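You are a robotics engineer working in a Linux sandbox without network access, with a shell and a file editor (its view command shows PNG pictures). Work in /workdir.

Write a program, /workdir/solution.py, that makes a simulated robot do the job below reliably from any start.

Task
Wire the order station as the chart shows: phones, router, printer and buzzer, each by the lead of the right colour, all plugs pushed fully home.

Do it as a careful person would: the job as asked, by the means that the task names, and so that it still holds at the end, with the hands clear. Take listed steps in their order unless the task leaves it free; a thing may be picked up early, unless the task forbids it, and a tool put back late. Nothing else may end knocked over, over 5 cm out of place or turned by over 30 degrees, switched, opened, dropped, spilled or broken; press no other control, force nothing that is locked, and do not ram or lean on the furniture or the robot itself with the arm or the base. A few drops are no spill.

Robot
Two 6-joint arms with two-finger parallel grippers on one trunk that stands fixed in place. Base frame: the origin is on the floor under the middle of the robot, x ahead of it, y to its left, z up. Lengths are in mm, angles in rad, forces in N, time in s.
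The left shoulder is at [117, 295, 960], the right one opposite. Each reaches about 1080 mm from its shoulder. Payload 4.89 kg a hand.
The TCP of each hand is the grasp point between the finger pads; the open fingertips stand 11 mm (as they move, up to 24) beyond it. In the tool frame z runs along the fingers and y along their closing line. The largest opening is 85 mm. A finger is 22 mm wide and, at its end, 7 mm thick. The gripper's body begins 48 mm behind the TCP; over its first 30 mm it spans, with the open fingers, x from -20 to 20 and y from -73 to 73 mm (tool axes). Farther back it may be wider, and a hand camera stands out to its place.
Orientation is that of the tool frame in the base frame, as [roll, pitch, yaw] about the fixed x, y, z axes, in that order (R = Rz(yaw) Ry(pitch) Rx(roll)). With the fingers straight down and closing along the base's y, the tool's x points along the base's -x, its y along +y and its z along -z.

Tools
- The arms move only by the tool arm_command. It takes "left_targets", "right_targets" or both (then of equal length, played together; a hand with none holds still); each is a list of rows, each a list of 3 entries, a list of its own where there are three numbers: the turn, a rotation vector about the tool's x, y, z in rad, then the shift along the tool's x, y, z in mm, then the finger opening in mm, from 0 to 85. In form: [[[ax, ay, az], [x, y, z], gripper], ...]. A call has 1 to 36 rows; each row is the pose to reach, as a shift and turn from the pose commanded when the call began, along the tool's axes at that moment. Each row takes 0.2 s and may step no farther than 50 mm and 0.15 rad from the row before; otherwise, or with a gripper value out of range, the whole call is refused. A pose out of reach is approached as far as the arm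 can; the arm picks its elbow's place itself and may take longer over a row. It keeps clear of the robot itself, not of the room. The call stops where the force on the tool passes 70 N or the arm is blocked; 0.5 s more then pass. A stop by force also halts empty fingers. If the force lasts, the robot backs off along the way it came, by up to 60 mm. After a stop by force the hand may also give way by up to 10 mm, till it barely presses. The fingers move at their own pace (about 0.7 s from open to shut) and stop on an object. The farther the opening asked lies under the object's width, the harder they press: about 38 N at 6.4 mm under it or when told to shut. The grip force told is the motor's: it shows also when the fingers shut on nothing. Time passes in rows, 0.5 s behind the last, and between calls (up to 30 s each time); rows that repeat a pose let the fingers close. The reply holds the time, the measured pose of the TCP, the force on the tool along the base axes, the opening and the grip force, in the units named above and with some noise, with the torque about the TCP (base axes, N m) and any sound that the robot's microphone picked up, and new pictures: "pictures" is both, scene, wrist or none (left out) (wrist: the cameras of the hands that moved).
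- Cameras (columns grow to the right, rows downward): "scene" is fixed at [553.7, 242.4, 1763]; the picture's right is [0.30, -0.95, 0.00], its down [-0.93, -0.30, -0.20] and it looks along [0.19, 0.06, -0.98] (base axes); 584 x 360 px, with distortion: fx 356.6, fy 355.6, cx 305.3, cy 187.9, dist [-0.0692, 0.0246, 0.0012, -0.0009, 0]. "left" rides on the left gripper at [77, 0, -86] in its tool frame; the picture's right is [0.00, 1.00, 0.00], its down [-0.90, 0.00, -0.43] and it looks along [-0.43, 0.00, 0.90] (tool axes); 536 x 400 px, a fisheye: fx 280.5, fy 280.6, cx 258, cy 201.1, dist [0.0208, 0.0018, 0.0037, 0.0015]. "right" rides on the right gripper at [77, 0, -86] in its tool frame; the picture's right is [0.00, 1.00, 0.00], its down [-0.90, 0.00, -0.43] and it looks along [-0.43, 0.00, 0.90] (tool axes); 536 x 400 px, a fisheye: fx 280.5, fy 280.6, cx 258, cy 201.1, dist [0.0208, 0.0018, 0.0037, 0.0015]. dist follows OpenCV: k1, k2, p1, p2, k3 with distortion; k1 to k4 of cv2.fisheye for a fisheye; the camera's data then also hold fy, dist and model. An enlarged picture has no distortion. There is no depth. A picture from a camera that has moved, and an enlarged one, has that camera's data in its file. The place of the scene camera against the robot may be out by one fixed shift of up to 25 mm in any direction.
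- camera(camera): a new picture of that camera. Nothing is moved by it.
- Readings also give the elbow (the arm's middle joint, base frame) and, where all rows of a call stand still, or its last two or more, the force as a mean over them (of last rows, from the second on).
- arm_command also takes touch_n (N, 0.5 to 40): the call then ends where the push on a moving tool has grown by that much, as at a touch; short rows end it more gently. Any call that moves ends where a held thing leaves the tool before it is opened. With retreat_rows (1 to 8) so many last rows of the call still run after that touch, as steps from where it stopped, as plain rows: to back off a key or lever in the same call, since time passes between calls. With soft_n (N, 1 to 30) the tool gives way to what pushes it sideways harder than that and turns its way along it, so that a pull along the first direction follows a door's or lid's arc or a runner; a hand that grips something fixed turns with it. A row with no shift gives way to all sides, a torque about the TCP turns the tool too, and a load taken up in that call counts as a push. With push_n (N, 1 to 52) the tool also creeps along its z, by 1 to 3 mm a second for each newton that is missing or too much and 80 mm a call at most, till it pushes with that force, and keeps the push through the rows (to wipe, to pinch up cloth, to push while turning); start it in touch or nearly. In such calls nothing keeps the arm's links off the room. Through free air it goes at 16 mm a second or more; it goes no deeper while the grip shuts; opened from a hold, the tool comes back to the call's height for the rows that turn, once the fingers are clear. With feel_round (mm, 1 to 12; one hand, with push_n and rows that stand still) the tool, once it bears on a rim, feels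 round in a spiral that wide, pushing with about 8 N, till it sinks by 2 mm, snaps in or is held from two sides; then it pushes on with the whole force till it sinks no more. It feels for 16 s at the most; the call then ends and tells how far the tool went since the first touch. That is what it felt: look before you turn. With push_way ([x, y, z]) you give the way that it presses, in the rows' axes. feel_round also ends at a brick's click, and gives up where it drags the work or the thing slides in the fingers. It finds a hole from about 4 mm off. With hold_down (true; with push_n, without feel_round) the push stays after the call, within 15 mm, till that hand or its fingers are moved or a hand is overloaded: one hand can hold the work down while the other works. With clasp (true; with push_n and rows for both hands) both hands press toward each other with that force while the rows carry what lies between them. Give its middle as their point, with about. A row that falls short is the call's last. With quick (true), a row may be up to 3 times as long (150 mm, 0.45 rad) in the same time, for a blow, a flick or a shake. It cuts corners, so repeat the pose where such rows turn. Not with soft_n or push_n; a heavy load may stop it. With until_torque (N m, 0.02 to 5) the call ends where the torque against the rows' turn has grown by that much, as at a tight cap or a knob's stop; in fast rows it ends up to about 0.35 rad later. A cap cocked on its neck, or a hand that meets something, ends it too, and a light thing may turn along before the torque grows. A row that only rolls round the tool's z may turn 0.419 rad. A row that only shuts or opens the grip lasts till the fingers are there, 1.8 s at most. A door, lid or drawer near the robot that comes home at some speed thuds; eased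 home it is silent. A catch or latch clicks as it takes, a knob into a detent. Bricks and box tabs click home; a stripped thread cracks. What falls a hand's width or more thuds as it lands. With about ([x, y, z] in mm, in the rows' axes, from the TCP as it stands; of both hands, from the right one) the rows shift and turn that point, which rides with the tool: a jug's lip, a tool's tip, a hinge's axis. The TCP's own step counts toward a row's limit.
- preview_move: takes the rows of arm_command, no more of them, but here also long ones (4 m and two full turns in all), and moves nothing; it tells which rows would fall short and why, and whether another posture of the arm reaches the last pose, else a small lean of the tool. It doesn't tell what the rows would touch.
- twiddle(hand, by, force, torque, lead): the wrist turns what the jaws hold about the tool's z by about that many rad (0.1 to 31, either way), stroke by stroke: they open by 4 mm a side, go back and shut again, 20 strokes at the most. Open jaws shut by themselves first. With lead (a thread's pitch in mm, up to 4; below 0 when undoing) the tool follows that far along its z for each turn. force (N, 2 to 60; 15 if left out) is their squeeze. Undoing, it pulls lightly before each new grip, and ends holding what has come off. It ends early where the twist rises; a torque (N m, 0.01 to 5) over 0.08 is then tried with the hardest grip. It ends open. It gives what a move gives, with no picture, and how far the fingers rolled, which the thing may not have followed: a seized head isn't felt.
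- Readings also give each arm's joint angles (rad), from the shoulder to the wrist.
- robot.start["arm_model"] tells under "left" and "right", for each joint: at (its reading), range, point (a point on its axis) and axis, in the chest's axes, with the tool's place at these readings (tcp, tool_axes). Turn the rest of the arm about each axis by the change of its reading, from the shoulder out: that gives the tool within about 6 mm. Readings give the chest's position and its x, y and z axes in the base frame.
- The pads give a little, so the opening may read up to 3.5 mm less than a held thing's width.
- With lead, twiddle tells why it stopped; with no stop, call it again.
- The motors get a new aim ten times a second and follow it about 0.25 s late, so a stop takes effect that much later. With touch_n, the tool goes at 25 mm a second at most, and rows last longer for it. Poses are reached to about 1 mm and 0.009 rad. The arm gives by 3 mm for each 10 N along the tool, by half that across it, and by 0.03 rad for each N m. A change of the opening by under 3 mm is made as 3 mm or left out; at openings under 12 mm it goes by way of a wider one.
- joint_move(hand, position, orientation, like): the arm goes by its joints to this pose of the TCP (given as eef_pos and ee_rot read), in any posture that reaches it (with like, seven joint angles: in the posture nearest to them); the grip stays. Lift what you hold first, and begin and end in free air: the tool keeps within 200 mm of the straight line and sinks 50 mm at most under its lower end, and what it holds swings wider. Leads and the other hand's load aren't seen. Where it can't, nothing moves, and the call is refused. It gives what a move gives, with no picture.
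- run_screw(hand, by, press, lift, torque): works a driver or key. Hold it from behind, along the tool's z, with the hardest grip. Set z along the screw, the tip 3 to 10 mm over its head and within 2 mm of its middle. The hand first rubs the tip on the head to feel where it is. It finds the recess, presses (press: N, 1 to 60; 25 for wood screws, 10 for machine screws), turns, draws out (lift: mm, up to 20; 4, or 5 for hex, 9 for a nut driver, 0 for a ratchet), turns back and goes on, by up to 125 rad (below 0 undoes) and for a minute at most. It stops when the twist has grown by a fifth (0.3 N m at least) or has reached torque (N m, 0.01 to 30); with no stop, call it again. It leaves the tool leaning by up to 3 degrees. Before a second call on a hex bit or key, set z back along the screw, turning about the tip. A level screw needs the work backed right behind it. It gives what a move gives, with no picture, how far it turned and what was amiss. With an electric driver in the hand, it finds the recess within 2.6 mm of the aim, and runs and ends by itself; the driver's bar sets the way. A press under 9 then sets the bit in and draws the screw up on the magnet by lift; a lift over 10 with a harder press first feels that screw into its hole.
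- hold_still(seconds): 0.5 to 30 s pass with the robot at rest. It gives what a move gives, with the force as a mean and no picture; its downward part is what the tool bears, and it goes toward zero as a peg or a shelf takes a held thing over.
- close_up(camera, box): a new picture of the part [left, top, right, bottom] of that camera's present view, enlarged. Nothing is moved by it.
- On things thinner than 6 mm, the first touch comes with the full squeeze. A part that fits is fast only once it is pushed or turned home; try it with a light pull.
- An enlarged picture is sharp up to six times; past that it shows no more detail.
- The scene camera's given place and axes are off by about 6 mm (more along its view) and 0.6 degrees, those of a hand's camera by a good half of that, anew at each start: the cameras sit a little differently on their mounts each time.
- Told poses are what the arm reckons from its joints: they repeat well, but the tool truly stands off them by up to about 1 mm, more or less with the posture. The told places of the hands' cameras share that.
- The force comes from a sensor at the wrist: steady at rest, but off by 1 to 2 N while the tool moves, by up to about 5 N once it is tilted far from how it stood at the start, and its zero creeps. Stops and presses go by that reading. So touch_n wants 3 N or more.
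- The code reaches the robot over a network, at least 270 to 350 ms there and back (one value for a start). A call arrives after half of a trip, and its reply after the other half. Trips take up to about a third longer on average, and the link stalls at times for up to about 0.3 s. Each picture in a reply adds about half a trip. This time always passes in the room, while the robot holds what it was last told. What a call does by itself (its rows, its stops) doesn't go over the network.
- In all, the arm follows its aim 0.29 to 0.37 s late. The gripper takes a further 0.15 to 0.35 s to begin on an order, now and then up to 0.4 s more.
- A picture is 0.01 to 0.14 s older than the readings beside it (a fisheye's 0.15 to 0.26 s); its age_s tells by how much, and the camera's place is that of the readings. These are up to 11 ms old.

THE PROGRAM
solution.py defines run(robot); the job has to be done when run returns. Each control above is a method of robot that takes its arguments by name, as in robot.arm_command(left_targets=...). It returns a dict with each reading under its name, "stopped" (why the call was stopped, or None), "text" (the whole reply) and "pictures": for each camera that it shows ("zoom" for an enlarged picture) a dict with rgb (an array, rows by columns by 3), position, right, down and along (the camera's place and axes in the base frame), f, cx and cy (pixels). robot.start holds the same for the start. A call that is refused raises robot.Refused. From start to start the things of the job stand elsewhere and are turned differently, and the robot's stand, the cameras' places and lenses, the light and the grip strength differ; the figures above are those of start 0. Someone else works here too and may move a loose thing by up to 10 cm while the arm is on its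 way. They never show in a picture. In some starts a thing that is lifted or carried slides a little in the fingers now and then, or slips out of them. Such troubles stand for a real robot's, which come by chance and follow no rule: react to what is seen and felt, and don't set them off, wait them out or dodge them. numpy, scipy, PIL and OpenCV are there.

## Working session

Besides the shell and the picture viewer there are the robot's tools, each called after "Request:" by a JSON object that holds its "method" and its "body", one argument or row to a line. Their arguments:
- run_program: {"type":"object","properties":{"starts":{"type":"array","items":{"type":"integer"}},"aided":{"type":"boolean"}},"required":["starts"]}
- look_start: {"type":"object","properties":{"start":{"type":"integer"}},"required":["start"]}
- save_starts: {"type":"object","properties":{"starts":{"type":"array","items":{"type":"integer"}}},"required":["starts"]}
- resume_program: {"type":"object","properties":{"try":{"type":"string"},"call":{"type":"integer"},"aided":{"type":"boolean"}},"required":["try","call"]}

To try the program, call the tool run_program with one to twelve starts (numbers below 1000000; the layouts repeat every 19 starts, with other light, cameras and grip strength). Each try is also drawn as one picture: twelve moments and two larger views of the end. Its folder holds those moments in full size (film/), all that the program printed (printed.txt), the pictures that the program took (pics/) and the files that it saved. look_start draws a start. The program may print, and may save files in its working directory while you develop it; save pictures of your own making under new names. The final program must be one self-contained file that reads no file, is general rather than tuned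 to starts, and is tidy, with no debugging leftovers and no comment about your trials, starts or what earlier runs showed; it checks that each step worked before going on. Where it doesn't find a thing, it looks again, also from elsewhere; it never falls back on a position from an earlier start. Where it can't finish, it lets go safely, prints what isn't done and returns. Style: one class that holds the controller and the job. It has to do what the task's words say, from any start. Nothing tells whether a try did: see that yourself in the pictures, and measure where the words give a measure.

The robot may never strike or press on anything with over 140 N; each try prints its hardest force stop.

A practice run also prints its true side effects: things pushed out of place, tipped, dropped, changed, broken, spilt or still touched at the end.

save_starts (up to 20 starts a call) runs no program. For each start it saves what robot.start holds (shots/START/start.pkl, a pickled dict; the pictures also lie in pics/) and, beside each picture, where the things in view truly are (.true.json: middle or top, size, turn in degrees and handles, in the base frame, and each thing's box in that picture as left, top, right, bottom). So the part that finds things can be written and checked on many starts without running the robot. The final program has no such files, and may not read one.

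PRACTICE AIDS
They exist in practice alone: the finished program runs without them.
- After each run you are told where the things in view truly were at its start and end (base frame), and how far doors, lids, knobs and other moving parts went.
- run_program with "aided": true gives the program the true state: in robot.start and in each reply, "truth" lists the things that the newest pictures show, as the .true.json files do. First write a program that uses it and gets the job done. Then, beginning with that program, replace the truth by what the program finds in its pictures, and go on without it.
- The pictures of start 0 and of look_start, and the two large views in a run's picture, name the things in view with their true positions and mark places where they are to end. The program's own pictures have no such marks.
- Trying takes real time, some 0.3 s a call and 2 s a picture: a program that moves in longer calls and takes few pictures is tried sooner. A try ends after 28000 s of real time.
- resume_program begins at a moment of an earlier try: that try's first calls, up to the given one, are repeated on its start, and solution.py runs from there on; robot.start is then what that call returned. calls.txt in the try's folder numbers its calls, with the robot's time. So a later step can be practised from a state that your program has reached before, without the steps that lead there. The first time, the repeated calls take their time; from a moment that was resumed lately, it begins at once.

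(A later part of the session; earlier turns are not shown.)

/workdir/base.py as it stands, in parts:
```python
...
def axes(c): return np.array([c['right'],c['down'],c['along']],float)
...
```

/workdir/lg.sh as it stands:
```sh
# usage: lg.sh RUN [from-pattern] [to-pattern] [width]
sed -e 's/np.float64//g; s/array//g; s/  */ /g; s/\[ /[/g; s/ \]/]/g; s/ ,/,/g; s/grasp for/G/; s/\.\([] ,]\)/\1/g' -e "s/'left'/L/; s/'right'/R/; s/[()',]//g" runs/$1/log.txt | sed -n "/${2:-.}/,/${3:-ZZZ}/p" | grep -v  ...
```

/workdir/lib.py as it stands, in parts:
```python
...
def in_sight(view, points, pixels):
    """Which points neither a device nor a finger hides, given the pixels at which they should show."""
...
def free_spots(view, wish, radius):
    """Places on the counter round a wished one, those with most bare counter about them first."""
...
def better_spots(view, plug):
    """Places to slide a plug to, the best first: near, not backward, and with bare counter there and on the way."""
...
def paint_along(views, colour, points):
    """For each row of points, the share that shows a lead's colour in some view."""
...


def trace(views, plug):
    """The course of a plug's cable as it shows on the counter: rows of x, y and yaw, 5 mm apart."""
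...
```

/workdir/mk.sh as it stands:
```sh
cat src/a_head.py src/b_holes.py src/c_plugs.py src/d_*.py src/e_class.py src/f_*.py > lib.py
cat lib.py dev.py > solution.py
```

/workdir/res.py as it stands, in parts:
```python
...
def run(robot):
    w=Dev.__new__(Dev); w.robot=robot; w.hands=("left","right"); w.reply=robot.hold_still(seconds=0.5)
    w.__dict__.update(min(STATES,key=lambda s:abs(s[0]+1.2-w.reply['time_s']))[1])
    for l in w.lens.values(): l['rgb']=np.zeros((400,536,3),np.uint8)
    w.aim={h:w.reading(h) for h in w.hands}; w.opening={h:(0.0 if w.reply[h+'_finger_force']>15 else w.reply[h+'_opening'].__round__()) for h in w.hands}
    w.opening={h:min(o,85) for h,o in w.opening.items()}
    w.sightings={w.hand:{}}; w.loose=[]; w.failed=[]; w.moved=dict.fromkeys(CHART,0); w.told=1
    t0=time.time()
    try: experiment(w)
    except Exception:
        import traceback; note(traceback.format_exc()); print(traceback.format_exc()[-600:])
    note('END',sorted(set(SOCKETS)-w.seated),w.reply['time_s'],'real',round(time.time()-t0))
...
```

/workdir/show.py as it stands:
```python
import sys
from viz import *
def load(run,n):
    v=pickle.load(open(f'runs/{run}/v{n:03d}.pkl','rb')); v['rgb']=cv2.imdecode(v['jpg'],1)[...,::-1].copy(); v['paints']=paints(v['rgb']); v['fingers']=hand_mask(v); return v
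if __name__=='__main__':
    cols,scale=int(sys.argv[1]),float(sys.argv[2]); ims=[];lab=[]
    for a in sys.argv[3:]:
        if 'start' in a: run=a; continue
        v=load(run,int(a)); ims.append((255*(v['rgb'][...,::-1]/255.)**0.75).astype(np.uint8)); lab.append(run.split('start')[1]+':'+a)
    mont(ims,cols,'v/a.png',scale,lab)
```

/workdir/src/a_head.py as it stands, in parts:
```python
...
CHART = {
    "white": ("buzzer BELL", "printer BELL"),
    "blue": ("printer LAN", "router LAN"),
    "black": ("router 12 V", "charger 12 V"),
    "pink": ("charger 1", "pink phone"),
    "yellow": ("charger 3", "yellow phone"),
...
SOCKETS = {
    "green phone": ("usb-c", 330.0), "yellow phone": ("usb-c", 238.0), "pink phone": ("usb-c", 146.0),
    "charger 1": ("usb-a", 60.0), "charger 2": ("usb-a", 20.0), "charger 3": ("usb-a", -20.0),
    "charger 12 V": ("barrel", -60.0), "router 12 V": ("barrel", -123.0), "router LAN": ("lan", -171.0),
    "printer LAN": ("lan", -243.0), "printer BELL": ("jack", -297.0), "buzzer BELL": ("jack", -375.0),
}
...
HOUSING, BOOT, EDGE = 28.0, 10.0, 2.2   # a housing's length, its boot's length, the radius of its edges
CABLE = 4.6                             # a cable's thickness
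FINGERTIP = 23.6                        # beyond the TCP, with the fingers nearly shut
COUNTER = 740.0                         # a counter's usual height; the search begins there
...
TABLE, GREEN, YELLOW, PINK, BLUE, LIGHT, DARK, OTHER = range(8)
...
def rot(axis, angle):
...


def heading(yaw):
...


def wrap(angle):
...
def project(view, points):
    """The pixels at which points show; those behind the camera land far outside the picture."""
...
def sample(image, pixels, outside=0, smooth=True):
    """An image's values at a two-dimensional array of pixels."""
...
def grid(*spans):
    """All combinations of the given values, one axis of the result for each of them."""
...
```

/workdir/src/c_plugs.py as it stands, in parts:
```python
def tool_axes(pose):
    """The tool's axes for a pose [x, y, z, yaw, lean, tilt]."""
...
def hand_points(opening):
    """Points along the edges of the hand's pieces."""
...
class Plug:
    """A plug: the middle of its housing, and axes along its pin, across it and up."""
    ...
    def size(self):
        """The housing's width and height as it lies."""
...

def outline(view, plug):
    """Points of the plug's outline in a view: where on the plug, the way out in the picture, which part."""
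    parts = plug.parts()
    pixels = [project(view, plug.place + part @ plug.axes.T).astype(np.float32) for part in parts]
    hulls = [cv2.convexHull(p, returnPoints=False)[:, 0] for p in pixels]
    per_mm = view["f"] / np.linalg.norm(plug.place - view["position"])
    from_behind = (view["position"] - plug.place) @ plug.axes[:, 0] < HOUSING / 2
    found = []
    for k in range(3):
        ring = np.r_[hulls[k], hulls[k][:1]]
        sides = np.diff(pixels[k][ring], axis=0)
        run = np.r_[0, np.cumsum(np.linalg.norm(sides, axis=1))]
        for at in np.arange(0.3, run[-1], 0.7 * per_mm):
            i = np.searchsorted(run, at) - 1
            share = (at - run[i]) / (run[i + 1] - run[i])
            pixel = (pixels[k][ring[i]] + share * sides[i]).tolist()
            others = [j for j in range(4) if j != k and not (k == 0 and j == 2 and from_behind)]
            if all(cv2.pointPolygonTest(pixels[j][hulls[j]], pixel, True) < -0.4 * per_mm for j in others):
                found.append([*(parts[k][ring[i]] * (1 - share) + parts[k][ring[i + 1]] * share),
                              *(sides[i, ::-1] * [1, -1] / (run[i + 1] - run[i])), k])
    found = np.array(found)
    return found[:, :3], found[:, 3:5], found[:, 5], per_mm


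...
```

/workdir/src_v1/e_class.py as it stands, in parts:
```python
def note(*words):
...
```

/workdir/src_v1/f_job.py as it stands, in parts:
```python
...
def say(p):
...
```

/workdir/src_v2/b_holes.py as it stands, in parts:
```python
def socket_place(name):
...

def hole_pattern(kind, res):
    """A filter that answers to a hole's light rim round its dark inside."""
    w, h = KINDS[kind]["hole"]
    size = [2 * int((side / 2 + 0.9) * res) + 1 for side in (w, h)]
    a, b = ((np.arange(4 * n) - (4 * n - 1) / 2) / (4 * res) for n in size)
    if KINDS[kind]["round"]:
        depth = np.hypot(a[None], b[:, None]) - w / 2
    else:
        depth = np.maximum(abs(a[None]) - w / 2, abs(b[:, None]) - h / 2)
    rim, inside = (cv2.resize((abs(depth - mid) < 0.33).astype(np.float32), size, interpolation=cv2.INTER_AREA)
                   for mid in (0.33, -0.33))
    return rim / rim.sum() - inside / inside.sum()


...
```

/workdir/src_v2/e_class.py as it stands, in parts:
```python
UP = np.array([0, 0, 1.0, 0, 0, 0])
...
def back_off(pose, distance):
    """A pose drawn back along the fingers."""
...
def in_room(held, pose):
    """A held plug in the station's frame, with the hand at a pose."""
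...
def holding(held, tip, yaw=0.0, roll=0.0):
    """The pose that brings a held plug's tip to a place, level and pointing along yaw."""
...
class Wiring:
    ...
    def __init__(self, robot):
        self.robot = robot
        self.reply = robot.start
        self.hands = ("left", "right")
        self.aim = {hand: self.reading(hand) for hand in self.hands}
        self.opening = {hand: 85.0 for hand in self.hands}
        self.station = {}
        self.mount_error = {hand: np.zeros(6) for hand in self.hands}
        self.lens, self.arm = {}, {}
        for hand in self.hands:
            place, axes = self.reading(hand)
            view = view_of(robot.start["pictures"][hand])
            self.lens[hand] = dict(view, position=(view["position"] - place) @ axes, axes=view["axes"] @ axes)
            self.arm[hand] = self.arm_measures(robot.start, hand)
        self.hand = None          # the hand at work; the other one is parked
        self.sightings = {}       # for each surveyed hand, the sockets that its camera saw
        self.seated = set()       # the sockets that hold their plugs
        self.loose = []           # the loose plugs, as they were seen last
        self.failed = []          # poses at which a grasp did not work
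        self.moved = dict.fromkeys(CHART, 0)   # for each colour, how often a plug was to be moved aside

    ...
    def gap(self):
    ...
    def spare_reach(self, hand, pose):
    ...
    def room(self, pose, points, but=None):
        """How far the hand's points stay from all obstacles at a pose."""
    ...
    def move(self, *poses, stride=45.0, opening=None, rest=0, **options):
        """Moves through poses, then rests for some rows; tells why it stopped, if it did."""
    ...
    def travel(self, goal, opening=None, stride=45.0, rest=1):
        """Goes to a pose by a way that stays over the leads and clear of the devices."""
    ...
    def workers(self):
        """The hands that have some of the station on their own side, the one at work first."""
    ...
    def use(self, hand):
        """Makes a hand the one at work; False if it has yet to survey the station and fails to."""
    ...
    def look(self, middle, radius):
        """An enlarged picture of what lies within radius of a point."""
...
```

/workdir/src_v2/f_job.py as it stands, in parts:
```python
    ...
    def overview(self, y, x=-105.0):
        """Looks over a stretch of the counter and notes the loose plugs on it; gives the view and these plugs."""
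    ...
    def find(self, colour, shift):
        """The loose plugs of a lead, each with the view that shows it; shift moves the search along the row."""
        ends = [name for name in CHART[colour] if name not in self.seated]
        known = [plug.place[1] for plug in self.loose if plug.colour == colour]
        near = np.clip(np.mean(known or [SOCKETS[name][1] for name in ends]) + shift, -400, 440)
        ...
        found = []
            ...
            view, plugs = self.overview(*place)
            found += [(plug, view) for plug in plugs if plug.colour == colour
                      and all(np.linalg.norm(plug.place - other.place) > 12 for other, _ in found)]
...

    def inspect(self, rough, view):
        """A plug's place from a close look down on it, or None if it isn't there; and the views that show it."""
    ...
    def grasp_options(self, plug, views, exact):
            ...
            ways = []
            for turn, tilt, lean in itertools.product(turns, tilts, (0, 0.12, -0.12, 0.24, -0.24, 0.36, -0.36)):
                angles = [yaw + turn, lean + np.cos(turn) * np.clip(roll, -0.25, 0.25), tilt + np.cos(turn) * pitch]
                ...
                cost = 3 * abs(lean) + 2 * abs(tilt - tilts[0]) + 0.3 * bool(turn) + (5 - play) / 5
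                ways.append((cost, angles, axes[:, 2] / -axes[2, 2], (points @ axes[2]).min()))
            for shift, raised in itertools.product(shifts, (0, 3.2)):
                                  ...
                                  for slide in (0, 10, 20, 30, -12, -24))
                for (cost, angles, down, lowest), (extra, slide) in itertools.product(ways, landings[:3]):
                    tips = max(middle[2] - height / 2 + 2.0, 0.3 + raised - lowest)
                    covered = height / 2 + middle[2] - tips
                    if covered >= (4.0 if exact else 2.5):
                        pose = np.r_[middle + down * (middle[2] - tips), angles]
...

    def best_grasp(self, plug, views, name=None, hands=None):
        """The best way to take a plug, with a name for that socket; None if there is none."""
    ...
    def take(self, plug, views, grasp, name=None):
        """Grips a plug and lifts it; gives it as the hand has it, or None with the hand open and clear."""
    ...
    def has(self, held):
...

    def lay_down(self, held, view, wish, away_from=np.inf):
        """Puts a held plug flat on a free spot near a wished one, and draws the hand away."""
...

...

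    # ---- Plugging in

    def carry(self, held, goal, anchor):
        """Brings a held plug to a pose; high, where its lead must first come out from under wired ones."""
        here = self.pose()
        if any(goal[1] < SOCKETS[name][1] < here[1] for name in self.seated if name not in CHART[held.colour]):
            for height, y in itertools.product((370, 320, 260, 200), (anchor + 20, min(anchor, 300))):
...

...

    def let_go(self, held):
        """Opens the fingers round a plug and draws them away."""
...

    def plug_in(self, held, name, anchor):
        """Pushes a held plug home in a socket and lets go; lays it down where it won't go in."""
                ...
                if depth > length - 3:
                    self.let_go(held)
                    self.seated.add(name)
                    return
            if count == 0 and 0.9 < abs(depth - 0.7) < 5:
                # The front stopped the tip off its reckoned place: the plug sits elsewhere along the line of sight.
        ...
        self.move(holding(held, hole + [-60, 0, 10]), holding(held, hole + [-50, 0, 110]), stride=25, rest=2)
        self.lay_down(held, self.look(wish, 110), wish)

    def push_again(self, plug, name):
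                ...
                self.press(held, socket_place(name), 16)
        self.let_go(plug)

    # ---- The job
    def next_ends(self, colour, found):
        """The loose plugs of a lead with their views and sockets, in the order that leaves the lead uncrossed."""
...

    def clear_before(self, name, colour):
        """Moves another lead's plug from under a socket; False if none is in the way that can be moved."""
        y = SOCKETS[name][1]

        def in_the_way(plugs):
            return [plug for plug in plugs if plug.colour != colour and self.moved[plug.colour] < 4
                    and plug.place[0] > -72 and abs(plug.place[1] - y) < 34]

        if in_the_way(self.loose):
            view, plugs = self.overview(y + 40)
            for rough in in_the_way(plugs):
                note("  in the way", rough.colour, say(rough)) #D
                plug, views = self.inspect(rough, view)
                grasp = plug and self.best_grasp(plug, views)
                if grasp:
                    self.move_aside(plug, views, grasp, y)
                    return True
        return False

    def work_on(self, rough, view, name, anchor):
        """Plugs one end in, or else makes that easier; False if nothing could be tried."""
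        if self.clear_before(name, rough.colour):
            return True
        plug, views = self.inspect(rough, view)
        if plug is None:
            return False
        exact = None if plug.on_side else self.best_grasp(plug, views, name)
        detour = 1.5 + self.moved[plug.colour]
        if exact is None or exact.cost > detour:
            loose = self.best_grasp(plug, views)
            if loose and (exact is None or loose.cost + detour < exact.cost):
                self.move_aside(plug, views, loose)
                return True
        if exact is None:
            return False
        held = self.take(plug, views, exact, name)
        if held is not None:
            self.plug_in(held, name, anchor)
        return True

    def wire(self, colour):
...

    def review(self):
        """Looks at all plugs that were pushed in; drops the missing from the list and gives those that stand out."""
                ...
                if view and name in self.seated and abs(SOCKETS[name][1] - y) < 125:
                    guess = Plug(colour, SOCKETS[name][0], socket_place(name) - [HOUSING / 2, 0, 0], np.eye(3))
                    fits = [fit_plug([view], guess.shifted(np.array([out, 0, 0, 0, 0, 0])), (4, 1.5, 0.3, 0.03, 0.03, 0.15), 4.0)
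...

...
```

```bash
cd /workdir && python3 - <<'E'
def sub(f,a,b,n=1):
    s=open(f).read(); assert s.count(a)>=1,(f,a); open(f,'w').write(s.replace(a,b) if n==0 else s.replace(a,b,n))
def cut(f,a,b,new):
    s=open(f).read(); i=s.index(a); j=s.index(b,i); open(f,'w').write(s[:i]+new+s[j:])
F='src/f_job.py'
sub('src/a_head.py','CABLE = 4.6                             # a cable\'s thickness\n','CABLE, LEAD = 4.6, 460.0                # a cable\'s thickness and its length\n')
sub('src/b_holes.py','def hole_pattern','def hole_pattern')
sub('src/c_plugs.py','def outline(view, plug):','''def seated_plug(colour, name):
    """A plug as it sits when it is home."""
    return Plug(colour, SOCKETS[name][0], socket_place(name) - [HOUSING / 2, 0, 0], np.eye(3))


def outline(view, plug):''')
sub(F,'guess = Plug(colour, SOCKETS[name][0], socket_place(name) - [HOUSING / 2, 0, 0], np.eye(3))','guess = seated_plug(colour, name)')
sub('src/e_class.py','''        self.failed = [] ''','''        self.views = []           # the views of the last search
        self.failed = [] ''')
sub('src/e_class.py','# for each colour, how often a plug was to be moved aside','# for each colour, how often a plug was moved aside')
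sub(F,'''        found = []
        for place in [(y,)''','''        found, self.views = [], []
        for place in [(y,)''')
sub(F,'''            found += [(plug, view) for plug in plugs''','''            self.views += [view] if view else []
            found += [(plug, view) for plug in plugs''')
sub(F,'(0, 0.12, -0.12, 0.24, -0.24, 0.36, -0.36)','(0, 0.12, -0.12, 0.22, -0.22)')
sub(F,'''ways.append((cost, angles, axes[:, 2] / -axes[2, 2], (points @ axes[2]).min()))''','''ways.append((cost, angles, axes[:, 2] / -axes[2, 2], (points @ axes[2]).min(), abs(lean) * width / 2))''')
sub(F,'for (cost, angles, down, lowest), (extra, slide)','for (cost, angles, down, lowest, higher), (extra, slide)')
sub(F,'''                    covered = height / 2 + middle[2] - tips
                    if covered >= (4.0 if exact else 2.5):''','''                    covered = height / 2 + middle[2] - tips - higher
                    if covered >= (3.7 if exact else 3.2):''')
cut(F,'    def lay_down(','    # ---- Plugging in','''    def lay_down(self, held, spots):
        """Puts a held plug flat on the first of the spots that the hand can get at, and draws the hand away."""
        opening, yaw = held.size[0] + 8, np.clip(in_room(held, self.pose()).angles[0], -2.1, 2.1)
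        roll = 0.9 * (-1) ** self.moved[held.colour] * held.on_side
        points = hand_points(opening)
        for spot, turned in itertools.product(spots[:200:5], (yaw, yaw / 2, 0)):
            tip = np.r_[spot[:2], held.size[1] / 2] + heading(turned) * np.linalg.norm(held.tip - held.place)
            pose = holding(held, tip, turned, roll)
            pose[2] = max(pose[2] + 0.5, 1.0 - (points @ tool_axes(pose)[2]).min())
            if self.room(pose, points) > 6 and self.spare_reach(self.hand, pose) > 20:
                break
        else:
            pose = self.pose() - max(in_room(held, self.pose()).place[2] - held.size[1], 0) * UP
        note("  lay", pose.round(2)) #D
        self.travel(back_off(pose, 45), stride=25, rest=0)
        if self.has(held):
            self.move(pose, stride=5, rest=1, touch_n=5)
        self.loose.append(in_room(held, self.pose()))
        self.let_go(held.size[0])

    def let_go(self, width):
        """Opens the fingers round a thing of that width and draws them away."""
        self.move(opening=width + 8, rest=1)
        self.move(back_off(self.pose(), 45), stride=15)

    # ---- Getting a plug out of an awkward place

    def free_hand(self, poses, points, margin):
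        """The first hand that can take all these poses with the given points clear of the devices, or None."""
        if all(self.room(pose, points) > margin for pose in poses):
            return next((hand for hand in self.workers() if min(self.spare_reach(hand, pose) for pose in poses) > 10), None)
        return None

    def lift_aside(self, plug, views, spots):
        """Picks a plug up in any way and lays it flat on one of the spots; False if it can't be gripped."""
        grasp = self.best_grasp(plug, views)
        held = grasp and self.take(plug, views, grasp)
        if held:
            self.lay_down(held, spots)
        return bool(grasp)

    def slide_aside(self, plug, views, spots):
        """Slides a plug to one of the spots under the tips of the shut fingers; False if they can't get at it."""
        yaw, shut, opened = plug.angles[0], hand_points(0), hand_points(plug.size[0] + 10)
        goal = next((spot for spot in spots[:400] if self.free_hand([np.r_[spot[:2], 3, yaw, 0, 0.2]], opened, 8)), None)
        if goal is None:
            return False
        way = np.r_[goal - plug.place, 0, 0, 0] * (1 + 6 / np.linalg.norm(goal - plug.place))   # the lead springs back a little
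        depth = min(plug.size[0] / max(abs(np.sin(yaw)), 0.1), HOUSING)
        for shift, tilt in ((6, 0.1), (6, 0.25), (0, 0.1), (0, 0.25), (6, 0.4), (0, 0.4), (-7, 0.15), (-7, 0.3), (-11, 0.3)):
            pose = np.r_[plug.place + [shift, 0, plug.size[1] / 2 + min(11, shift + depth / 2) * np.tan(tilt)], 0, 0, tilt]
            hand = self.free_hand([back_off(pose, 45), back_off(pose, 20)] + [pose + k * way for k in np.arange(0, 1.1, 0.2)], shut, 1.5)
            if hand and self.use(hand):
                self.travel(back_off(pose, 45), opening=0, rest=0)
                self.move(back_off(pose, 6), stride=8, rest=1)
                touched = self.move(pose - 4 * UP, stride=1, touch_n=3)
                note("  slide", shift, tilt, "to", goal.round(), bool(touched), (self.pose() - pose)[:3].round(1)) #D
                if touched:
                    pressed = self.pose() - 1.8 * UP
                    self.move(pressed, pressed + way, stride=4, rest=1, touch_n=14)
                self.move(back_off(self.pose(), 45), stride=15)
                return True
        return False

    def take_cable(self, colour, views, course):
        """Grips a cable at the first clear place of a course; gives that place's number, or None."""
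        points, options = hand_points(18), []
        for i, (x, y, yaw) in enumerate(course):
            beside = [x, y, CABLE / 2] + grid(np.arange(-12, 13, 3), (-16, -12, -8, 8, 12, 16), 0).reshape(1, -1, 3) @ rot("z", yaw).T
            bare = np.max([sample(view["paints"], project(view, beside), OTHER, smooth=False) == TABLE for view in views], 0)
            for turn, tilt in itertools.product((0, np.pi), (0, 0.15)):
                pose = np.array([x, y, 0.4 + 11 * tilt, yaw + turn, 0, tilt])
                tried = sum(np.linalg.norm((old - pose)[:2]) < 12 for old in self.failed)
                options.append((i / 10 + 30 * (1 - bare.mean()) + 4 * tilt + 0.2 * abs(wrap(yaw + turn)) + 3 * tried, i, pose))
        for cost, i, pose in sorted(options, key=lambda option: option[0]):
            hand = cost < 14 and self.free_hand([back_off(pose, d) for d in (0, 20, 46)], points, 3)
            if hand and self.use(hand):
                break
        else:
            return None
        self.travel(back_off(pose, 46), opening=18, rest=2)
        sideways = np.arange(-12, 12.5)
        lines = [*pose[:2], CABLE / 2] + grid(np.arange(-10, 11), sideways, 0)[:, :, 0].transpose(1, 0, 2) @ rot("z", pose[3]).T
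        share = np.convolve(paint_along([self.look(pose[:3], 30)], colour, lines), np.ones(5) / 5, "same")
        pose[:3] += sideways[(share - abs(sideways) / 100).argmax()] * heading(pose[3] + np.pi / 2)
        note("  cable", i, round(cost, 1), pose.round(2), sideways[share.argmax()], round(share.max(), 2)) #D
        if share.max() > 0.25 and self.room(pose, points) > 1.5:
            self.move(back_off(pose, 46), stride=15)
            if self.move(pose, stride=4, rest=1, touch_n=5):
                self.move(self.pose() + 0.5 * UP)
            self.move(opening=0, rest=1)
            note("  pinch", self.gap(), (self.pose() - pose)[:3].round(1)) #D
            if 1.2 < self.gap() < CABLE + 2.5:
                return i
        self.failed.append(pose)
        self.let_go(10)
        return None

    def put_cable(self, *poses):
        """Draws a gripped cable gently through poses, as far as it comes, and lets go of it on the counter."""
        for pose in poses:
            if self.spare_reach(self.hand, pose) > 10:
                stopped = self.move(pose, stride=5, touch_n=5)
                note("  draw", pose.round(1), bool(stopped), self.pose()[:3].round(), self.gap()) #D
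        low = self.pose() * [1, 1, 0, 1, 1, 1] + 7 * UP
        if self.room(low, hand_points(18)) > 2:
            self.move(low, stride=5, touch_n=5)
        self.let_go(10)

    def tug_aside(self, plug, views, spots):
        """Draws a plug to one of the spots by its cable; False if that can't be gripped."""
        course = trace(views[-1:], plug)[3:]
        i = self.take_cable(plug.colour, views[-1:], course)
        if i is not None:
            self.lay_out(course[i, 2] + np.pi, 5 * i + 15, spots)
        return i is not None

    def lay_out(self, yaw, length, spots):
        """Lifts the free length of a gripped cable, which points along yaw, and lays it along the row with its plug on a spot."""
        here, side = self.pose(), np.copysign(1, np.sin(yaw))
        spot = next((spot for spot in spots if spot[0] < -85), np.array([-120, here[1], 0]))
        angles = [here[3] + wrap(side * np.pi / 2 - yaw), 0, 0]
        height = min(length + 45, 230)
        self.put_cable(back_off(here, 30), np.r_[min(here[0], -90), here[1], max(height, 60), here[3:]],
                       np.r_[spot[0], spot[1] - side * 0.4 * (length + 24), height, angles],
                       np.r_[spot[0], np.clip(spot[1] - side * (length + 24), -420, 460), 20, angles])

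    def ease(self, plug, views, keep_off=(0, 0)):
        """Moves a plug to a handier place, outside a stretch of the row; False if there is no way to."""
        spots = better_spots(views[-1], plug)
        spots = spots[(spots[:, 1] < keep_off[0]) | (spots[:, 1] > keep_off[1])]
        means = [self.slide_aside, self.slide_aside, self.tug_aside, self.lift_aside]
        if plug.on_side:
            means = [self.lift_aside, self.lift_aside, self.tug_aside, self.slide_aside]
        first = self.moved[plug.colour] % len(means)
        self.moved[plug.colour] += 1
        return any(mean(plug, views, spots) for mean in dict.fromkeys(means[first:] + means[:first]))

    def retrieve(self, colour):
        """Follows a lead from its seated end and draws the end that isn't to be seen onto the counter."""
        name, other = sorted(CHART[colour], key=lambda name: name not in self.seated)
        if name not in self.seated or not self.views:
            return False
        course = trace(self.views, seated_plug(colour, name))[:int(LEAD / 5) - 2]
        note("  retrieve", colour, len(course), course[-1].round(1)) #D
        i = self.take_cable(colour, self.views, course[:15:-1])
        if i is None:
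            return False
        held, (_, y, yaw), here = 5.0 * (len(course) - 1 - i), course[-1 - i], self.pose()
        if LEAD - held < 180:
            wish = np.array([-115, np.clip(y + np.copysign(0.5 * (LEAD - held), np.sin(yaw)), -400, 440), 0])
            self.lay_out(yaw, LEAD - held, free_spots(min(self.views, key=lambda view: abs(view["position"][1] - wish[1])), wish, 60))
        else:
            side = np.sign(SOCKETS[other][1] - SOCKETS[name][1])
            angles = [here[3] + wrap(side * np.pi / 2 - yaw), 0, 0]
            self.put_cable(back_off(here, 30), np.r_[-95, np.clip(SOCKETS[name][1] + side * 0.8 * held, -420, 440), 60, angles])
        return True

''')
cut(F,'    def let_go(self, held):','    def plug_in','')
sub(F,'self.let_go(held)\n','self.let_go(held.size[0])\n')
sub(F,'self.let_go(plug)\n','self.let_go(plug.size[0])\n')
sub(F,'''                    self.seated.add(name)
''','''                    self.seated.add(name)
                    self.moved[held.colour] = 0
''')
sub(F,'self.lay_down(held, self.look(wish, 110), wish)','self.lay_down(held, free_spots(self.look(wish, 110), wish, 50))')
sub(F,'''        if any(goal[1] < SOCKETS[name][1] < here[1] for name in self.seated if name not in CHART[held.colour]):''','''        if self.must_cross(held.colour, here[1], goal[1]):''')
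sub(F,'''    def carry(''','''    def must_cross(self, colour, y, to):
        """Whether a plug has to pass over other, wired leads on its way to the right."""
        return any(to < SOCKETS[name][1] < y for name in self.seated if name not in CHART[colour])

    def carry(''')
cut(F,'    def clear_before','    def review','''    def clear_before(self, name, colour):
        """Moves another lead's plug from under a socket; False if none is in the way that can be moved."""
        y = SOCKETS[name][1]

        def in_the_way(plugs):
            return [plug for plug in plugs if plug.colour != colour and self.moved[plug.colour] < 4
                    and plug.place[0] > -72 and abs(plug.place[1] - y) < 34]

        if in_the_way(self.loose):
            view, plugs = self.overview(y + 40)
            for rough in in_the_way(plugs):
                note("  in the way", rough.colour, say(rough)) #D
                plug, views = self.inspect(rough, view)
                if plug and self.ease(plug, views, (y - 45, y + 45)):
                    return True
        return False

    def secure(self, rough, view, y):
        """Draws a lead's other plug away along the row where the slack could pull it off the counter."""
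        if rough.place[0] > -170 or rough.place[1] > y + 310 or self.moved[rough.colour] > 1:
            return False
        note("  secure", say(rough)) #D
        plug, views = self.inspect(rough, view)
        return bool(plug) and self.ease(plug, views, (-np.inf, min(y + 335, plug.place[1] + 80)))

    def work_on(self, rough, view, name, others):
        """Plugs one end in, or else makes that easier; False if nothing could be tried."""
        colour, y = rough.colour, SOCKETS[name][1]
        if self.clear_before(name, colour) or \\
                self.must_cross(colour, rough.place[1], y) and any(self.secure(*other, y) for other in others):
            return True
        plug, views = self.inspect(rough, view)
        if plug is None:
            return False
        grasp = None if plug.on_side else self.best_grasp(plug, views, name)
        if (grasp is None or grasp.cost > 1.5 + self.moved[colour]) and self.ease(plug, views):
            return True
        held = grasp and self.take(plug, views, grasp, name)
        if held:
            anchors = [SOCKETS[end][1] for end in CHART[colour] if end in self.seated] + [other.place[1] for other, _ in others]
            self.plug_in(held, name, (anchors + [plug.place[1]])[0])
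        return bool(grasp)

    def wire(self, colour):
        """Works on one lead until both its ends are in or it makes no headway."""
        idle = 0
        for _ in range(12):
            if self.seated.issuperset(CHART[colour]) or idle > 1:
                return
            found = self.find(colour, 70 * idle)
            note(colour, round(self.reply["time_s"]), [say(plug) for plug, _ in found]) #D
            for plug, view, name in self.next_ends(colour, found) if found else ():
                if self.work_on(plug, view, name, [other for other in found if other[0] is not plug]):
                    break
            else:
                idle += not self.retrieve(colour)

''')
E
sh mk.sh; python3 -c "import lib"; sed -i 's/w.loose=\[\];/w.loose=[]; w.views=[];/' res.py
cat > e2.py <<'E'
def experiment(w):
    todo=[c for c in CHART if not w.seated.issuperset(CHART[c])]
    w.opening[w.hand]=85
    for c in todo[:1]: w.wire(c)
    w.overview(SOCKETS[CHART[c][0]][1]+80)
E
python3 res.py e2.py 009_start6 73 009_start0 $(sh lg.sh 009_start0 | grep -a '\]green' | head -1 | sed 's/.*\[\([0-9]*\)\]green.*/\1/')
```

```text
009_start6 call 257 time 533.6
009_start0 call 219 time 475.9
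```

Request:
{"method": "resume_program", "body": {
  "try": "009_start6",
  "call": 257,
  "aided": true
}}

```text
start 6: the program ran to its end; ended at 741 s after 89 calls; force stops 0; side effects: none; picture: runs/012_start6/film.png
truly, at the start (base frame, mm): green lead middle [860.0, 466.0, 742.0]; green plug middle [852.0, 597.0, 745.0], turned 22.0 degrees; green plug middle [812.0, 579.0, 744.0], turned 22.0 degrees; yellow lead middle [724.0, 371.0, 742.0]; yellow plug middle [721.0, 472.0, 745.0], turned -11.0 degrees; yellow plug middle [678.0, 479.0, 744.0], turned -11.0 degrees; pink lead middle [811.0, 199.0, 742.0]; pink plug middle [819.0, 329.0, 745.0], turned 13.0 degrees; pink plug middle [776.0, 318.0, 744.0], turned 13.0 degrees; black lead middle [623.0, 189.0, 730.0]; black plug middle [718.0, 273.0, 746.0], turned -39.0 degrees; black plug middle [684.0, 301.0, 746.0], turned -39.0 degrees; blue lead middle [772.0, -161.0, 742.0]; blue plug middle [813.0, -37.0, 746.0], turned -8.0 degrees; blue plug middle [769.0, -31.0, 746.0], turned -8.0 degrees; white lead middle [710.0, -90.0, 742.0]
truly, at the end (base frame, mm): green lead middle [860.0, 466.0, 742.0]; green plug middle [852.0, 597.0, 745.0], turned 22.0 degrees; green plug middle [812.0, 579.0, 744.0], turned 22.0 degrees; yellow lead middle [686.0, 330.0, 726.0]; yellow plug middle [850.0, 225.0, 780.0], turned -91.0 degrees; yellow plug middle [628.0, 386.0, 560.0], turned -32.0 degrees; pink lead middle [727.0, 357.0, 758.0]; pink plug middle [850.0, 305.0, 780.0], turned -90.0 degrees; pink plug middle [849.0, 391.0, 780.0], turned -90.0 degrees; black lead middle [726.0, 147.0, 758.0]; black plug middle [851.0, 122.0, 779.0], turned -90.0 degrees; black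 plug middle [851.0, 185.0, 780.0], turned -90.0 degrees; blue lead middle [718.0, -9.0, 754.0]; blue plug middle [853.0, 2.0, 780.0], turned -90.0 degrees; blue plug middle [793.0, -45.0, 746.0], turned -146.0 degrees; white lead middle [726.0, -93.0, 759.0]
```

```bash
cd /workdir; R=$(ls runs | tail -1); sh lg.sh $R . ZZZ 170
```

```text
[1][2][3][4][5][6]yellow 559 []
 retrieve yellow 44 [-230.6 -29.7 2.8]
[7] cable 5 0.5 [-206.38 -35.45 0.4 6.08 0 0] 0.0 0.76
 pinch 1.6 [-0 -0 0.1]
 draw [-206.5 -35.5 30.5 -0.2 0 0] False [-207 -35 30] 1.6
 draw [-95 132 60 -1.6 0 0] False [-95 132 61] 1.6
[8][9][10][11][12][13]yellow 619 []
 retrieve yellow 61 [-229.4 90.6 3.7]
[14] cable 9 1.0 [-190.59 113.43 0.4 6.88 0 0] -1.0 0.76
 pinch 2.0 [0.2 -0.2 0.2]
 draw [-190.3 113.3 30.6 0.6 0 -0] False [-191 113 31] 2.0
 draw [-95 184 60 -1.6 0 0] False [-95 184 60] 2.0
[15][16][17][18][19][20]yellow 676 []
 retrieve yellow 55 [-226.8 138.9 2.2]
[21] cable 15 1.7 [-184.88 75.59 0.4 5.48 0 0] -7.0 0.8
 pinch 1.2 [-0.1 0.3 3.4]
[22][23][24][25][26][27][28]yellow 722 []
 retrieve yellow 54 [-228.6 135.8 2.3]
[29] cable 21 2.2 [-161.62 55.88 0.4 5.53 0 0] 0.0 0.85
 pinch 1.2 [-0 0.2 0.4]
[30]END [charger 2 green phone yellow phone] 740.7 real 318
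```

```bash
cd /workdir && sh lg.sh 009_start6 '\]blue' '\]black' 150 | head -24; grep -a review runs/009_start6/log.txt | head -1 | cut -c1-400;  python3 show.py 5 0.55 012_start6 8 9 15 16 21 22 23 29 30
```

```text
[27]blue 189 [lan [-96.9 -219.1 5.8] [79 -6 -1] 0.77 lan SIDE [-96.9 -273.3 7.5] [64 2 1] 0.59]
 G router LAN 0.73 L [-98.01 -221.52 3.31 1.36 -0.04 0.2] 20 25.0
[29] hover lan [-97.6 -217.7 6.7] [77 -0 -9] 0.97
 G router LAN 0.0 L [-98.16 -220.43 3.18 1.35 -0 0.04] 0 25.0
 down False [1.3 0 0.4] [0.1 -1.1 -0.1]
 grip 14.8 15.0 44.9 [0.1 -0.9 0.3]
[30] held lan [-91.7 -170 57.3] [0 -1 -1] 0.73 moved [-0.3 0.6 -0.1] [0.1 -0.3 -0.3]
 press 24 True True [14 -0.4 -1.6] [-4.9 0.8 -0.1]
[32]blue 229 [lan [-84.1 -187.4 5.9] [0 1 -1] 0.73]
 G printer LAN 1.3 L [-86.17 -187.19 2.95 -0.01 0.02 0.21] 0 25.0
[34] hover lan [-83.9 -187 5.9] [-1 -0 -1] 0.83
 G printer LAN 0.82 L [-86.29 -187.01 2.25 -0.01 -0 0.18] 0 25.0
 down False [0.3 -0.9 2] [-0.6 1.4 5.4]
 grip 15.2 15.0 44.8 [-1.2 -1.4 15.3]
[35] held lan [-82.2 -243 57.8] [0 -2 1] 0.61 moved [8.6 -0 0.7] [0 -2.4 1]
 press 24 True False [-0.8 -0.3 -0.2] [-1.3 -0.2 -1.2]
[37] held lan [-46.1 -241.8 39] [1 2 2] 0.54 moved [1 0.7 -0.3] [0.6 2.3 0.6]
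 press 24 True False [0.1 -0.1 0.2] [-3.5 -0.7 -0.9]
[38] held lan [-47 -242.5 41.6] [0 -1 1] 0.50 moved [-0.4 0 0.2] [0.6 -0.8 0.5]
 press 24 True False [-0.1 0.5 -1.3] [-2.6 -0.1 -0.4]
[39] held lan [-46.8 -242.3 39.4] [0 -2 1] 0.62 moved [0.2 0.2 0] [0.6 -1.2 0.2]
 press 24 True False [-0.1 0.3 -1.5] [-3.6 -0.7 0.3]
[40] held lan [-46.5 -243.1 41.5] [1 -5 -0] 0.67 moved [0.4 0 -0.3] [0.7 -4.4 -0.8]
 press 24 True False [0.4 -0.6 -0] [-2.8 0.6 0.4]
[99][100][101]review [('buzzer BELL', [1.1, -0.4], np.float64(0.51)), ('printer BELL', [1.1, -0.3], np.float64(0.83)), ('printer LAN', [1.7, -0.4], np.float64(0.71)), ('router LAN', [0.0, 0.0], np.float64(0.0)), ('router 12 V', [2.2, -0.9], np.float64(0.36)), ('charger 12 V', [2.7, -0.9], np.float64(0.51)), ('charger 1', [0.2, -0.8], np.float64(0.84)), ('charger 3', [0.8, -0.9], np.float64(0.78)),
```

View /workdir/v/a.png

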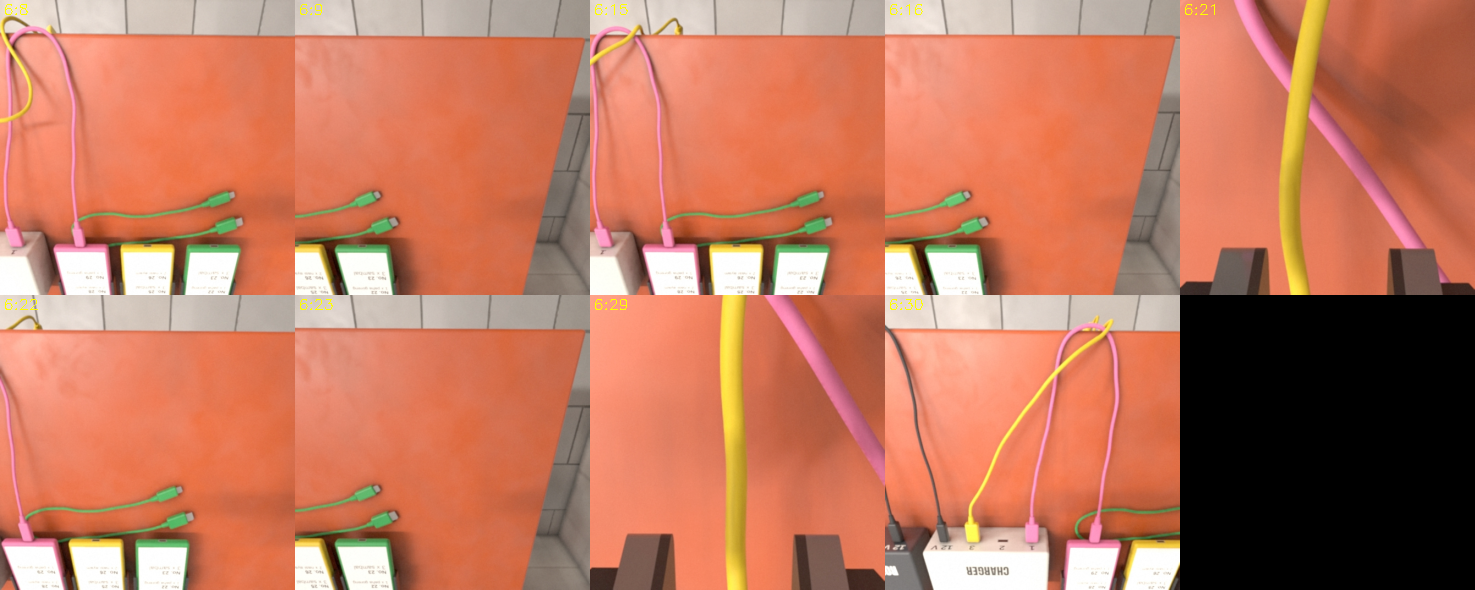

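```bash
cd /workdir && sh lg.sh 009_start6 '\[40\]' '\]black' 150 | sed -n 3,16p; sh lg.sh 009_start6 '\[10[0-9]\]blue' '\]yellow' 150 | head -12;  python3 show.py 5 0.55 009_start6 27 32 34 35 37 42 43 44 45 46
```

```text
[41] held lan [-47.1 -240.3 39.7] [0 3 1] 0.68 moved [-0.3 0.5 -0.1] [0.4 3.3 0.4]
[42] lay [-150.85 -257.98 11.07 -0.04 0.05 0.17]
[43]blue 301 [lan [-53.3 -197.2 6] [-13 -1 -0] 0.78]
 G printer LAN 0.5 L [-55.35 -196.6 4.16 -0.24 -0 0.36] 0 25.0
[45] hover lan [-53.3 -197.1 5.8] [-14 0 -1] 0.96
 G printer LAN 0.5 L [-55.78 -196.54 4.91 -0.24 0 0.43] 0 25.0
 down False [0.5 -1 0.3] [-1 -0 1]
 grip 14.8 15.0 44.7 [-1 -0 0.9]
[46] held lan [-90.7 -242.2 57.9] [0 0 1] 0.89 moved [1 0.3 0.1] [0.2 0.2 1.2]
 press 24 True True [13 -0.6 -0.5] [-3.1 -3.3 -2.3]
[48]black 338 [barrel [-179.5 56.3 5.8] [51 -3 1] 0.76 barrel [-145.1 28.7 5.9] [50 -8 0] 0.69]
[102]blue 716 [lan [-71.1 -289.3 5.9] [-55 1 -1] 0.66]
 G router LAN 3.74 L [-71.4 -289.13 3.22 -0.97 0.05 0.17] 0 25.0
 G None 2.27 L [-79.69 -277.27 4.93 -0.97 0.05 -0.03] 24 25.0
[104] hover lan [-72.2 -288.5 5.8] [-56 0 -1] 0.81
 G router LAN 2.6 L [-73.56 -286.57 2.29 -0.97 0 0.18] 0 25.0
 down False [0.2 -0.4 0.4] [1.3 0.2 1.9]
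 grip 15.2 15.0 45.3 [0.8 0.8 2.6]
[105] held lan [-86.9 -170.4 58.4] [0 1 -1] 0.72 moved [3.5 0.5 0.2] [0.1 0.3 -0.6]
 press 24 True True [12 -0.5 -0.7] [-2.2 0.3 -0.8]
[107][108][109][110][111][112]yellow 774 []
```

View /workdir/v/a.png

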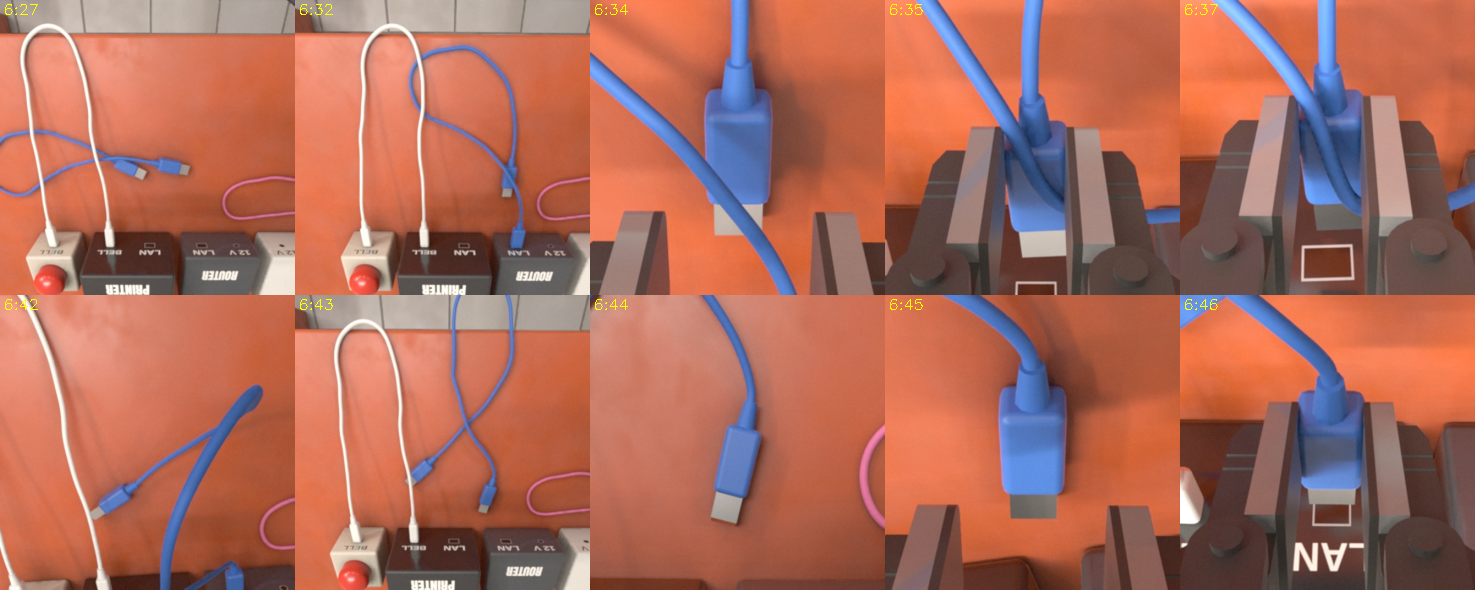

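```bash
cd /workdir && cat > ed.py <<'E'
def sub(f,a,b,n=1):
    s=open(f).read(); assert s.count(a)>=1,(f,a); open(f,'w').write(s.replace(a,b) if n==0 else s.replace(a,b,n))
def cut(f,a,b,new):
    s=open(f).read(); i=s.index(a); j=s.index(b,i); open(f,'w').write(s[:i]+new+s[j:])
A,B,C,D,E,F=('src/'+n+'.py' for n in ('a_head','b_holes','c_plugs','d_maps','e_class','f_job'))
E
cat > t3.py <<'E'
from show import *
import re,lib
def crowd2(views,plug,shift=-3,play=5):
    along, out, levels = np.arange(-56, 56.5, 2), np.arange(2, 14, 1.5), np.arange(2.0, 48, 4)
    across = np.r_[out + plug.size[0] / 2, -out - plug.size[0] / 2]
    points = (plug.place * [1, 1, 0] + grid(along, across, levels) @ rot("z", plug.angles[0]).T).reshape(len(along), -1, 3)
    bare, shown = np.zeros(points.shape[:-1], bool), np.zeros(points.shape[:-1], bool)
    for view in views:
        pixels = project(view, points); seen = in_sight(view, points, pixels)
        bare |= seen & (sample(view["paints"], pixels, OTHER, smooth=False) == TABLE); shown |= seen
    t=(shown & ~bare).reshape(len(along), len(across), len(levels))[abs(along-shift)<=12.5]
    return 25*t.mean((0,1)).max(), 25*t.any(2).mean(), 25*t[...,3:].any(2).mean()
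for s in (0,1,3,4,6,7,11,18):
    run=f'009_start{s}'; txt=open(f'runs/{run}/log.txt').read(); out=[]; last=None
    for line in txt.split('\n'):
        m=re.match(r'.*\[(\d+)\](white|blue|black|pink|yellow|green) ',line)
        if m: col=m[2]
        m=re.match(r'.*\[(\d+)\]  hover (\S+)( SIDE)? \[(.*?)\] \[(.*?)\]',line)
        if m and 'in the way' not in prev:
            n=int(m[1]); p=Plug(col,m[2],np.array(m[4].split(),float),rot('z',np.radians(float(m[5].split()[0]))),bool(m[3]))
            vs=[load(run,k) for k in (n-2,n-1,n)]
            c=crowd2(vs,p)
            if c[1]>0.2: out.append(f"{n}:{c[0]:.1f}/{c[1]:.1f}/{c[2]:.1f}")
        prev=line
    print(s,*out)
E
python3 t3.py
```

```text
0 49:2.1/2.6/2.6 64:1.7/1.8/1.7 67:1.8/1.8/1.8
1 46:3.6/3.8/3.8 58:0.8/1.6/1.6
3 17:4.2/5.1/0.9 27:0.9/1.0/0.9 32:4.0/4.2/1.8 51:4.2/4.4/3.0 57:1.0/1.0/1.0 62:2.0/3.0/2.6 75:3.0/4.2/3.6 80:5.3/7.2/6.0 83:1.6/2.6/2.6 86:2.9/3.4/2.5 96:5.5/6.1/6.1 104:2.0/3.1/3.0
4 19:4.2/7.4/5.9 23:2.9/6.2/5.2 27:3.0/6.4/5.3 31:3.6/8.9/7.4 45:1.3/1.4/0.5 54:1.3/1.4/1.3 62:7.2/11.2/10.5
6 15:0.4/0.4/0.4 21:6.4/8.5/7.2 34:0.8/0.9/0.9 50:0.9/1.4/1.4 55:1.3/2.0/2.0 60:1.7/2.1/1.7 88:9.5/9.8/9.8 104:2.7/5.1/5.1
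7 17:0.5/0.5/0.5 23:1.8/2.3/2.3 31:0.3/0.3/0.3 36:4.6/5.7/3.1 41:1.0/1.0/0.3 46:2.3/2.6/0.7 75:1.2/1.3/1.2 83:0.4/0.4/0.4
11 55:0.4/0.8/0.4
18 26:17.1/21.2/21.2 31:1.2/1.6/1.2 36:0.9/1.0/1.0 41:3.0/4.6/0.1 47:0.5/0.5/0.5 54:3.0/3.1/0.1 92:2.5/6.9/4.2 111:0.5/0.9/0.9
```

```bash
cd /workdir && for s in 0 1 3 4 6 7 11 18; do sh lg.sh 009_start$s . ZZZ 150 | python3 -c "
import sys,re
L=sys.stdin.read().split('\n')
for i,l in enumerate(L):
    if l.startswith(' down'):
        z=[float(g.split()[2]) for g in re.findall(r'\[(.*?)\]',l)]
        gz=float(re.findall(r'\[(.*?)\]',L[i+1])[0].split()[2]) if L[i+1].startswith(' grip') else -1
        if z[0]>1.1 or z[1]>3 or gz>4: print($s,L[i-2][:22],l,L[i+1],'|',[x[:24] for x in L[i+2:i+6] if 'press' in x or 'lay' in x][:1])
"; done | cut -c1-190
```

```text
0 [67] hover usb-a [-19.  down False [1 -0.3 0.6] [-0.4 0.7 0.1]  grip 0.0 17.0 27.7 [-0.6 0.2 4.9] | []
1 [43] hover usb-a [-26.  down False [0.3 -0.4 -0.2] [-0.2 0 0.2]  grip 0.0 17.0 27.8 [-3 -1 7.2] | []
1 [46] hover usb-a [-17.  down False [-0.1 0 0.2] [-0.5 0.6 0]  grip 0.0 17.0 28.5 [-0.6 0.1 4.3] | []
3 [75] hover usb-a [-151  down False [0.8 -0.3 2.1] [0.3 -0.2 3.6]  grip 17.2 17.0 40.0 [1 0.2 3.8] | [' press 24 True True [10.']
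3 [80] hover usb-c [-42.  down False [-0.4 0.4 1.8] [-1 1.7 4.8]  grip 12.9 13.0 39.8 [1.8 2.6 5] | [' lay [-98 -85.18 7.4 -0.']
3 [83] hover usb-c [-119  down True [19.6 -22.2 2.4] [0.7 3 5.5]  grip 8.6 13.0 39.6 [0.7 0.5 4.3] | []
4 [19] hover lan SIDE [-  down False [-0.1 0.1 0.3] [0.5 -0.1 0.1]  grip 0.0 12.0 35.0 [0 0.8 7.8] | []
4 [23] hover lan [-37.7   down False [0.3 0.1 -0.4] [0.6 0.4 -0.5]  grip 0.0 15.0 36.1 [0 0.3 7.6] | []
4 [27] hover lan [-35.6   down False [-0.6 -0.2 -0.2] [0.4 -0.6 0.2]  grip 0.0 15.0 35.4 [0.5 -1.2 7.4] | []
4 [54] hover lan [-85 -2  down False [0.8 -0.5 2.6] [2.6 -0 5.1]  grip 15.3 15.0 45.4 [5 -1.1 5.9] | [' press 24 True True [12.']
6 [34] hover lan [-83.9   down False [0.3 -0.9 2] [-0.6 1.4 5.4]  grip 15.2 15.0 44.8 [-1.2 -1.4 15.3] | [' press 24 True False [-0']
7 [36] hover lan [-93.6   down False [0.6 0 1.5] [-0.4 0.5 3.9]  grip 15.1 15.0 28.4 [1.2 2.3 5.4] | [' press 24 True True [13.']
18 [47] hover usb-a [-42.  down False [-0.1 -0.1 -0.4] [-0.3 -0.2 0.1]  grip 0.0 17.0 22.9 [-1.8 0 7.5] | []
18 [92] hover usb-c [-94.  down False [0.6 -0.5 2] [1.5 0.5 5.1]  grip 13.1 13.0 32.9 [3 0.5 5.9] | [' press 24 True True [8.3']
```

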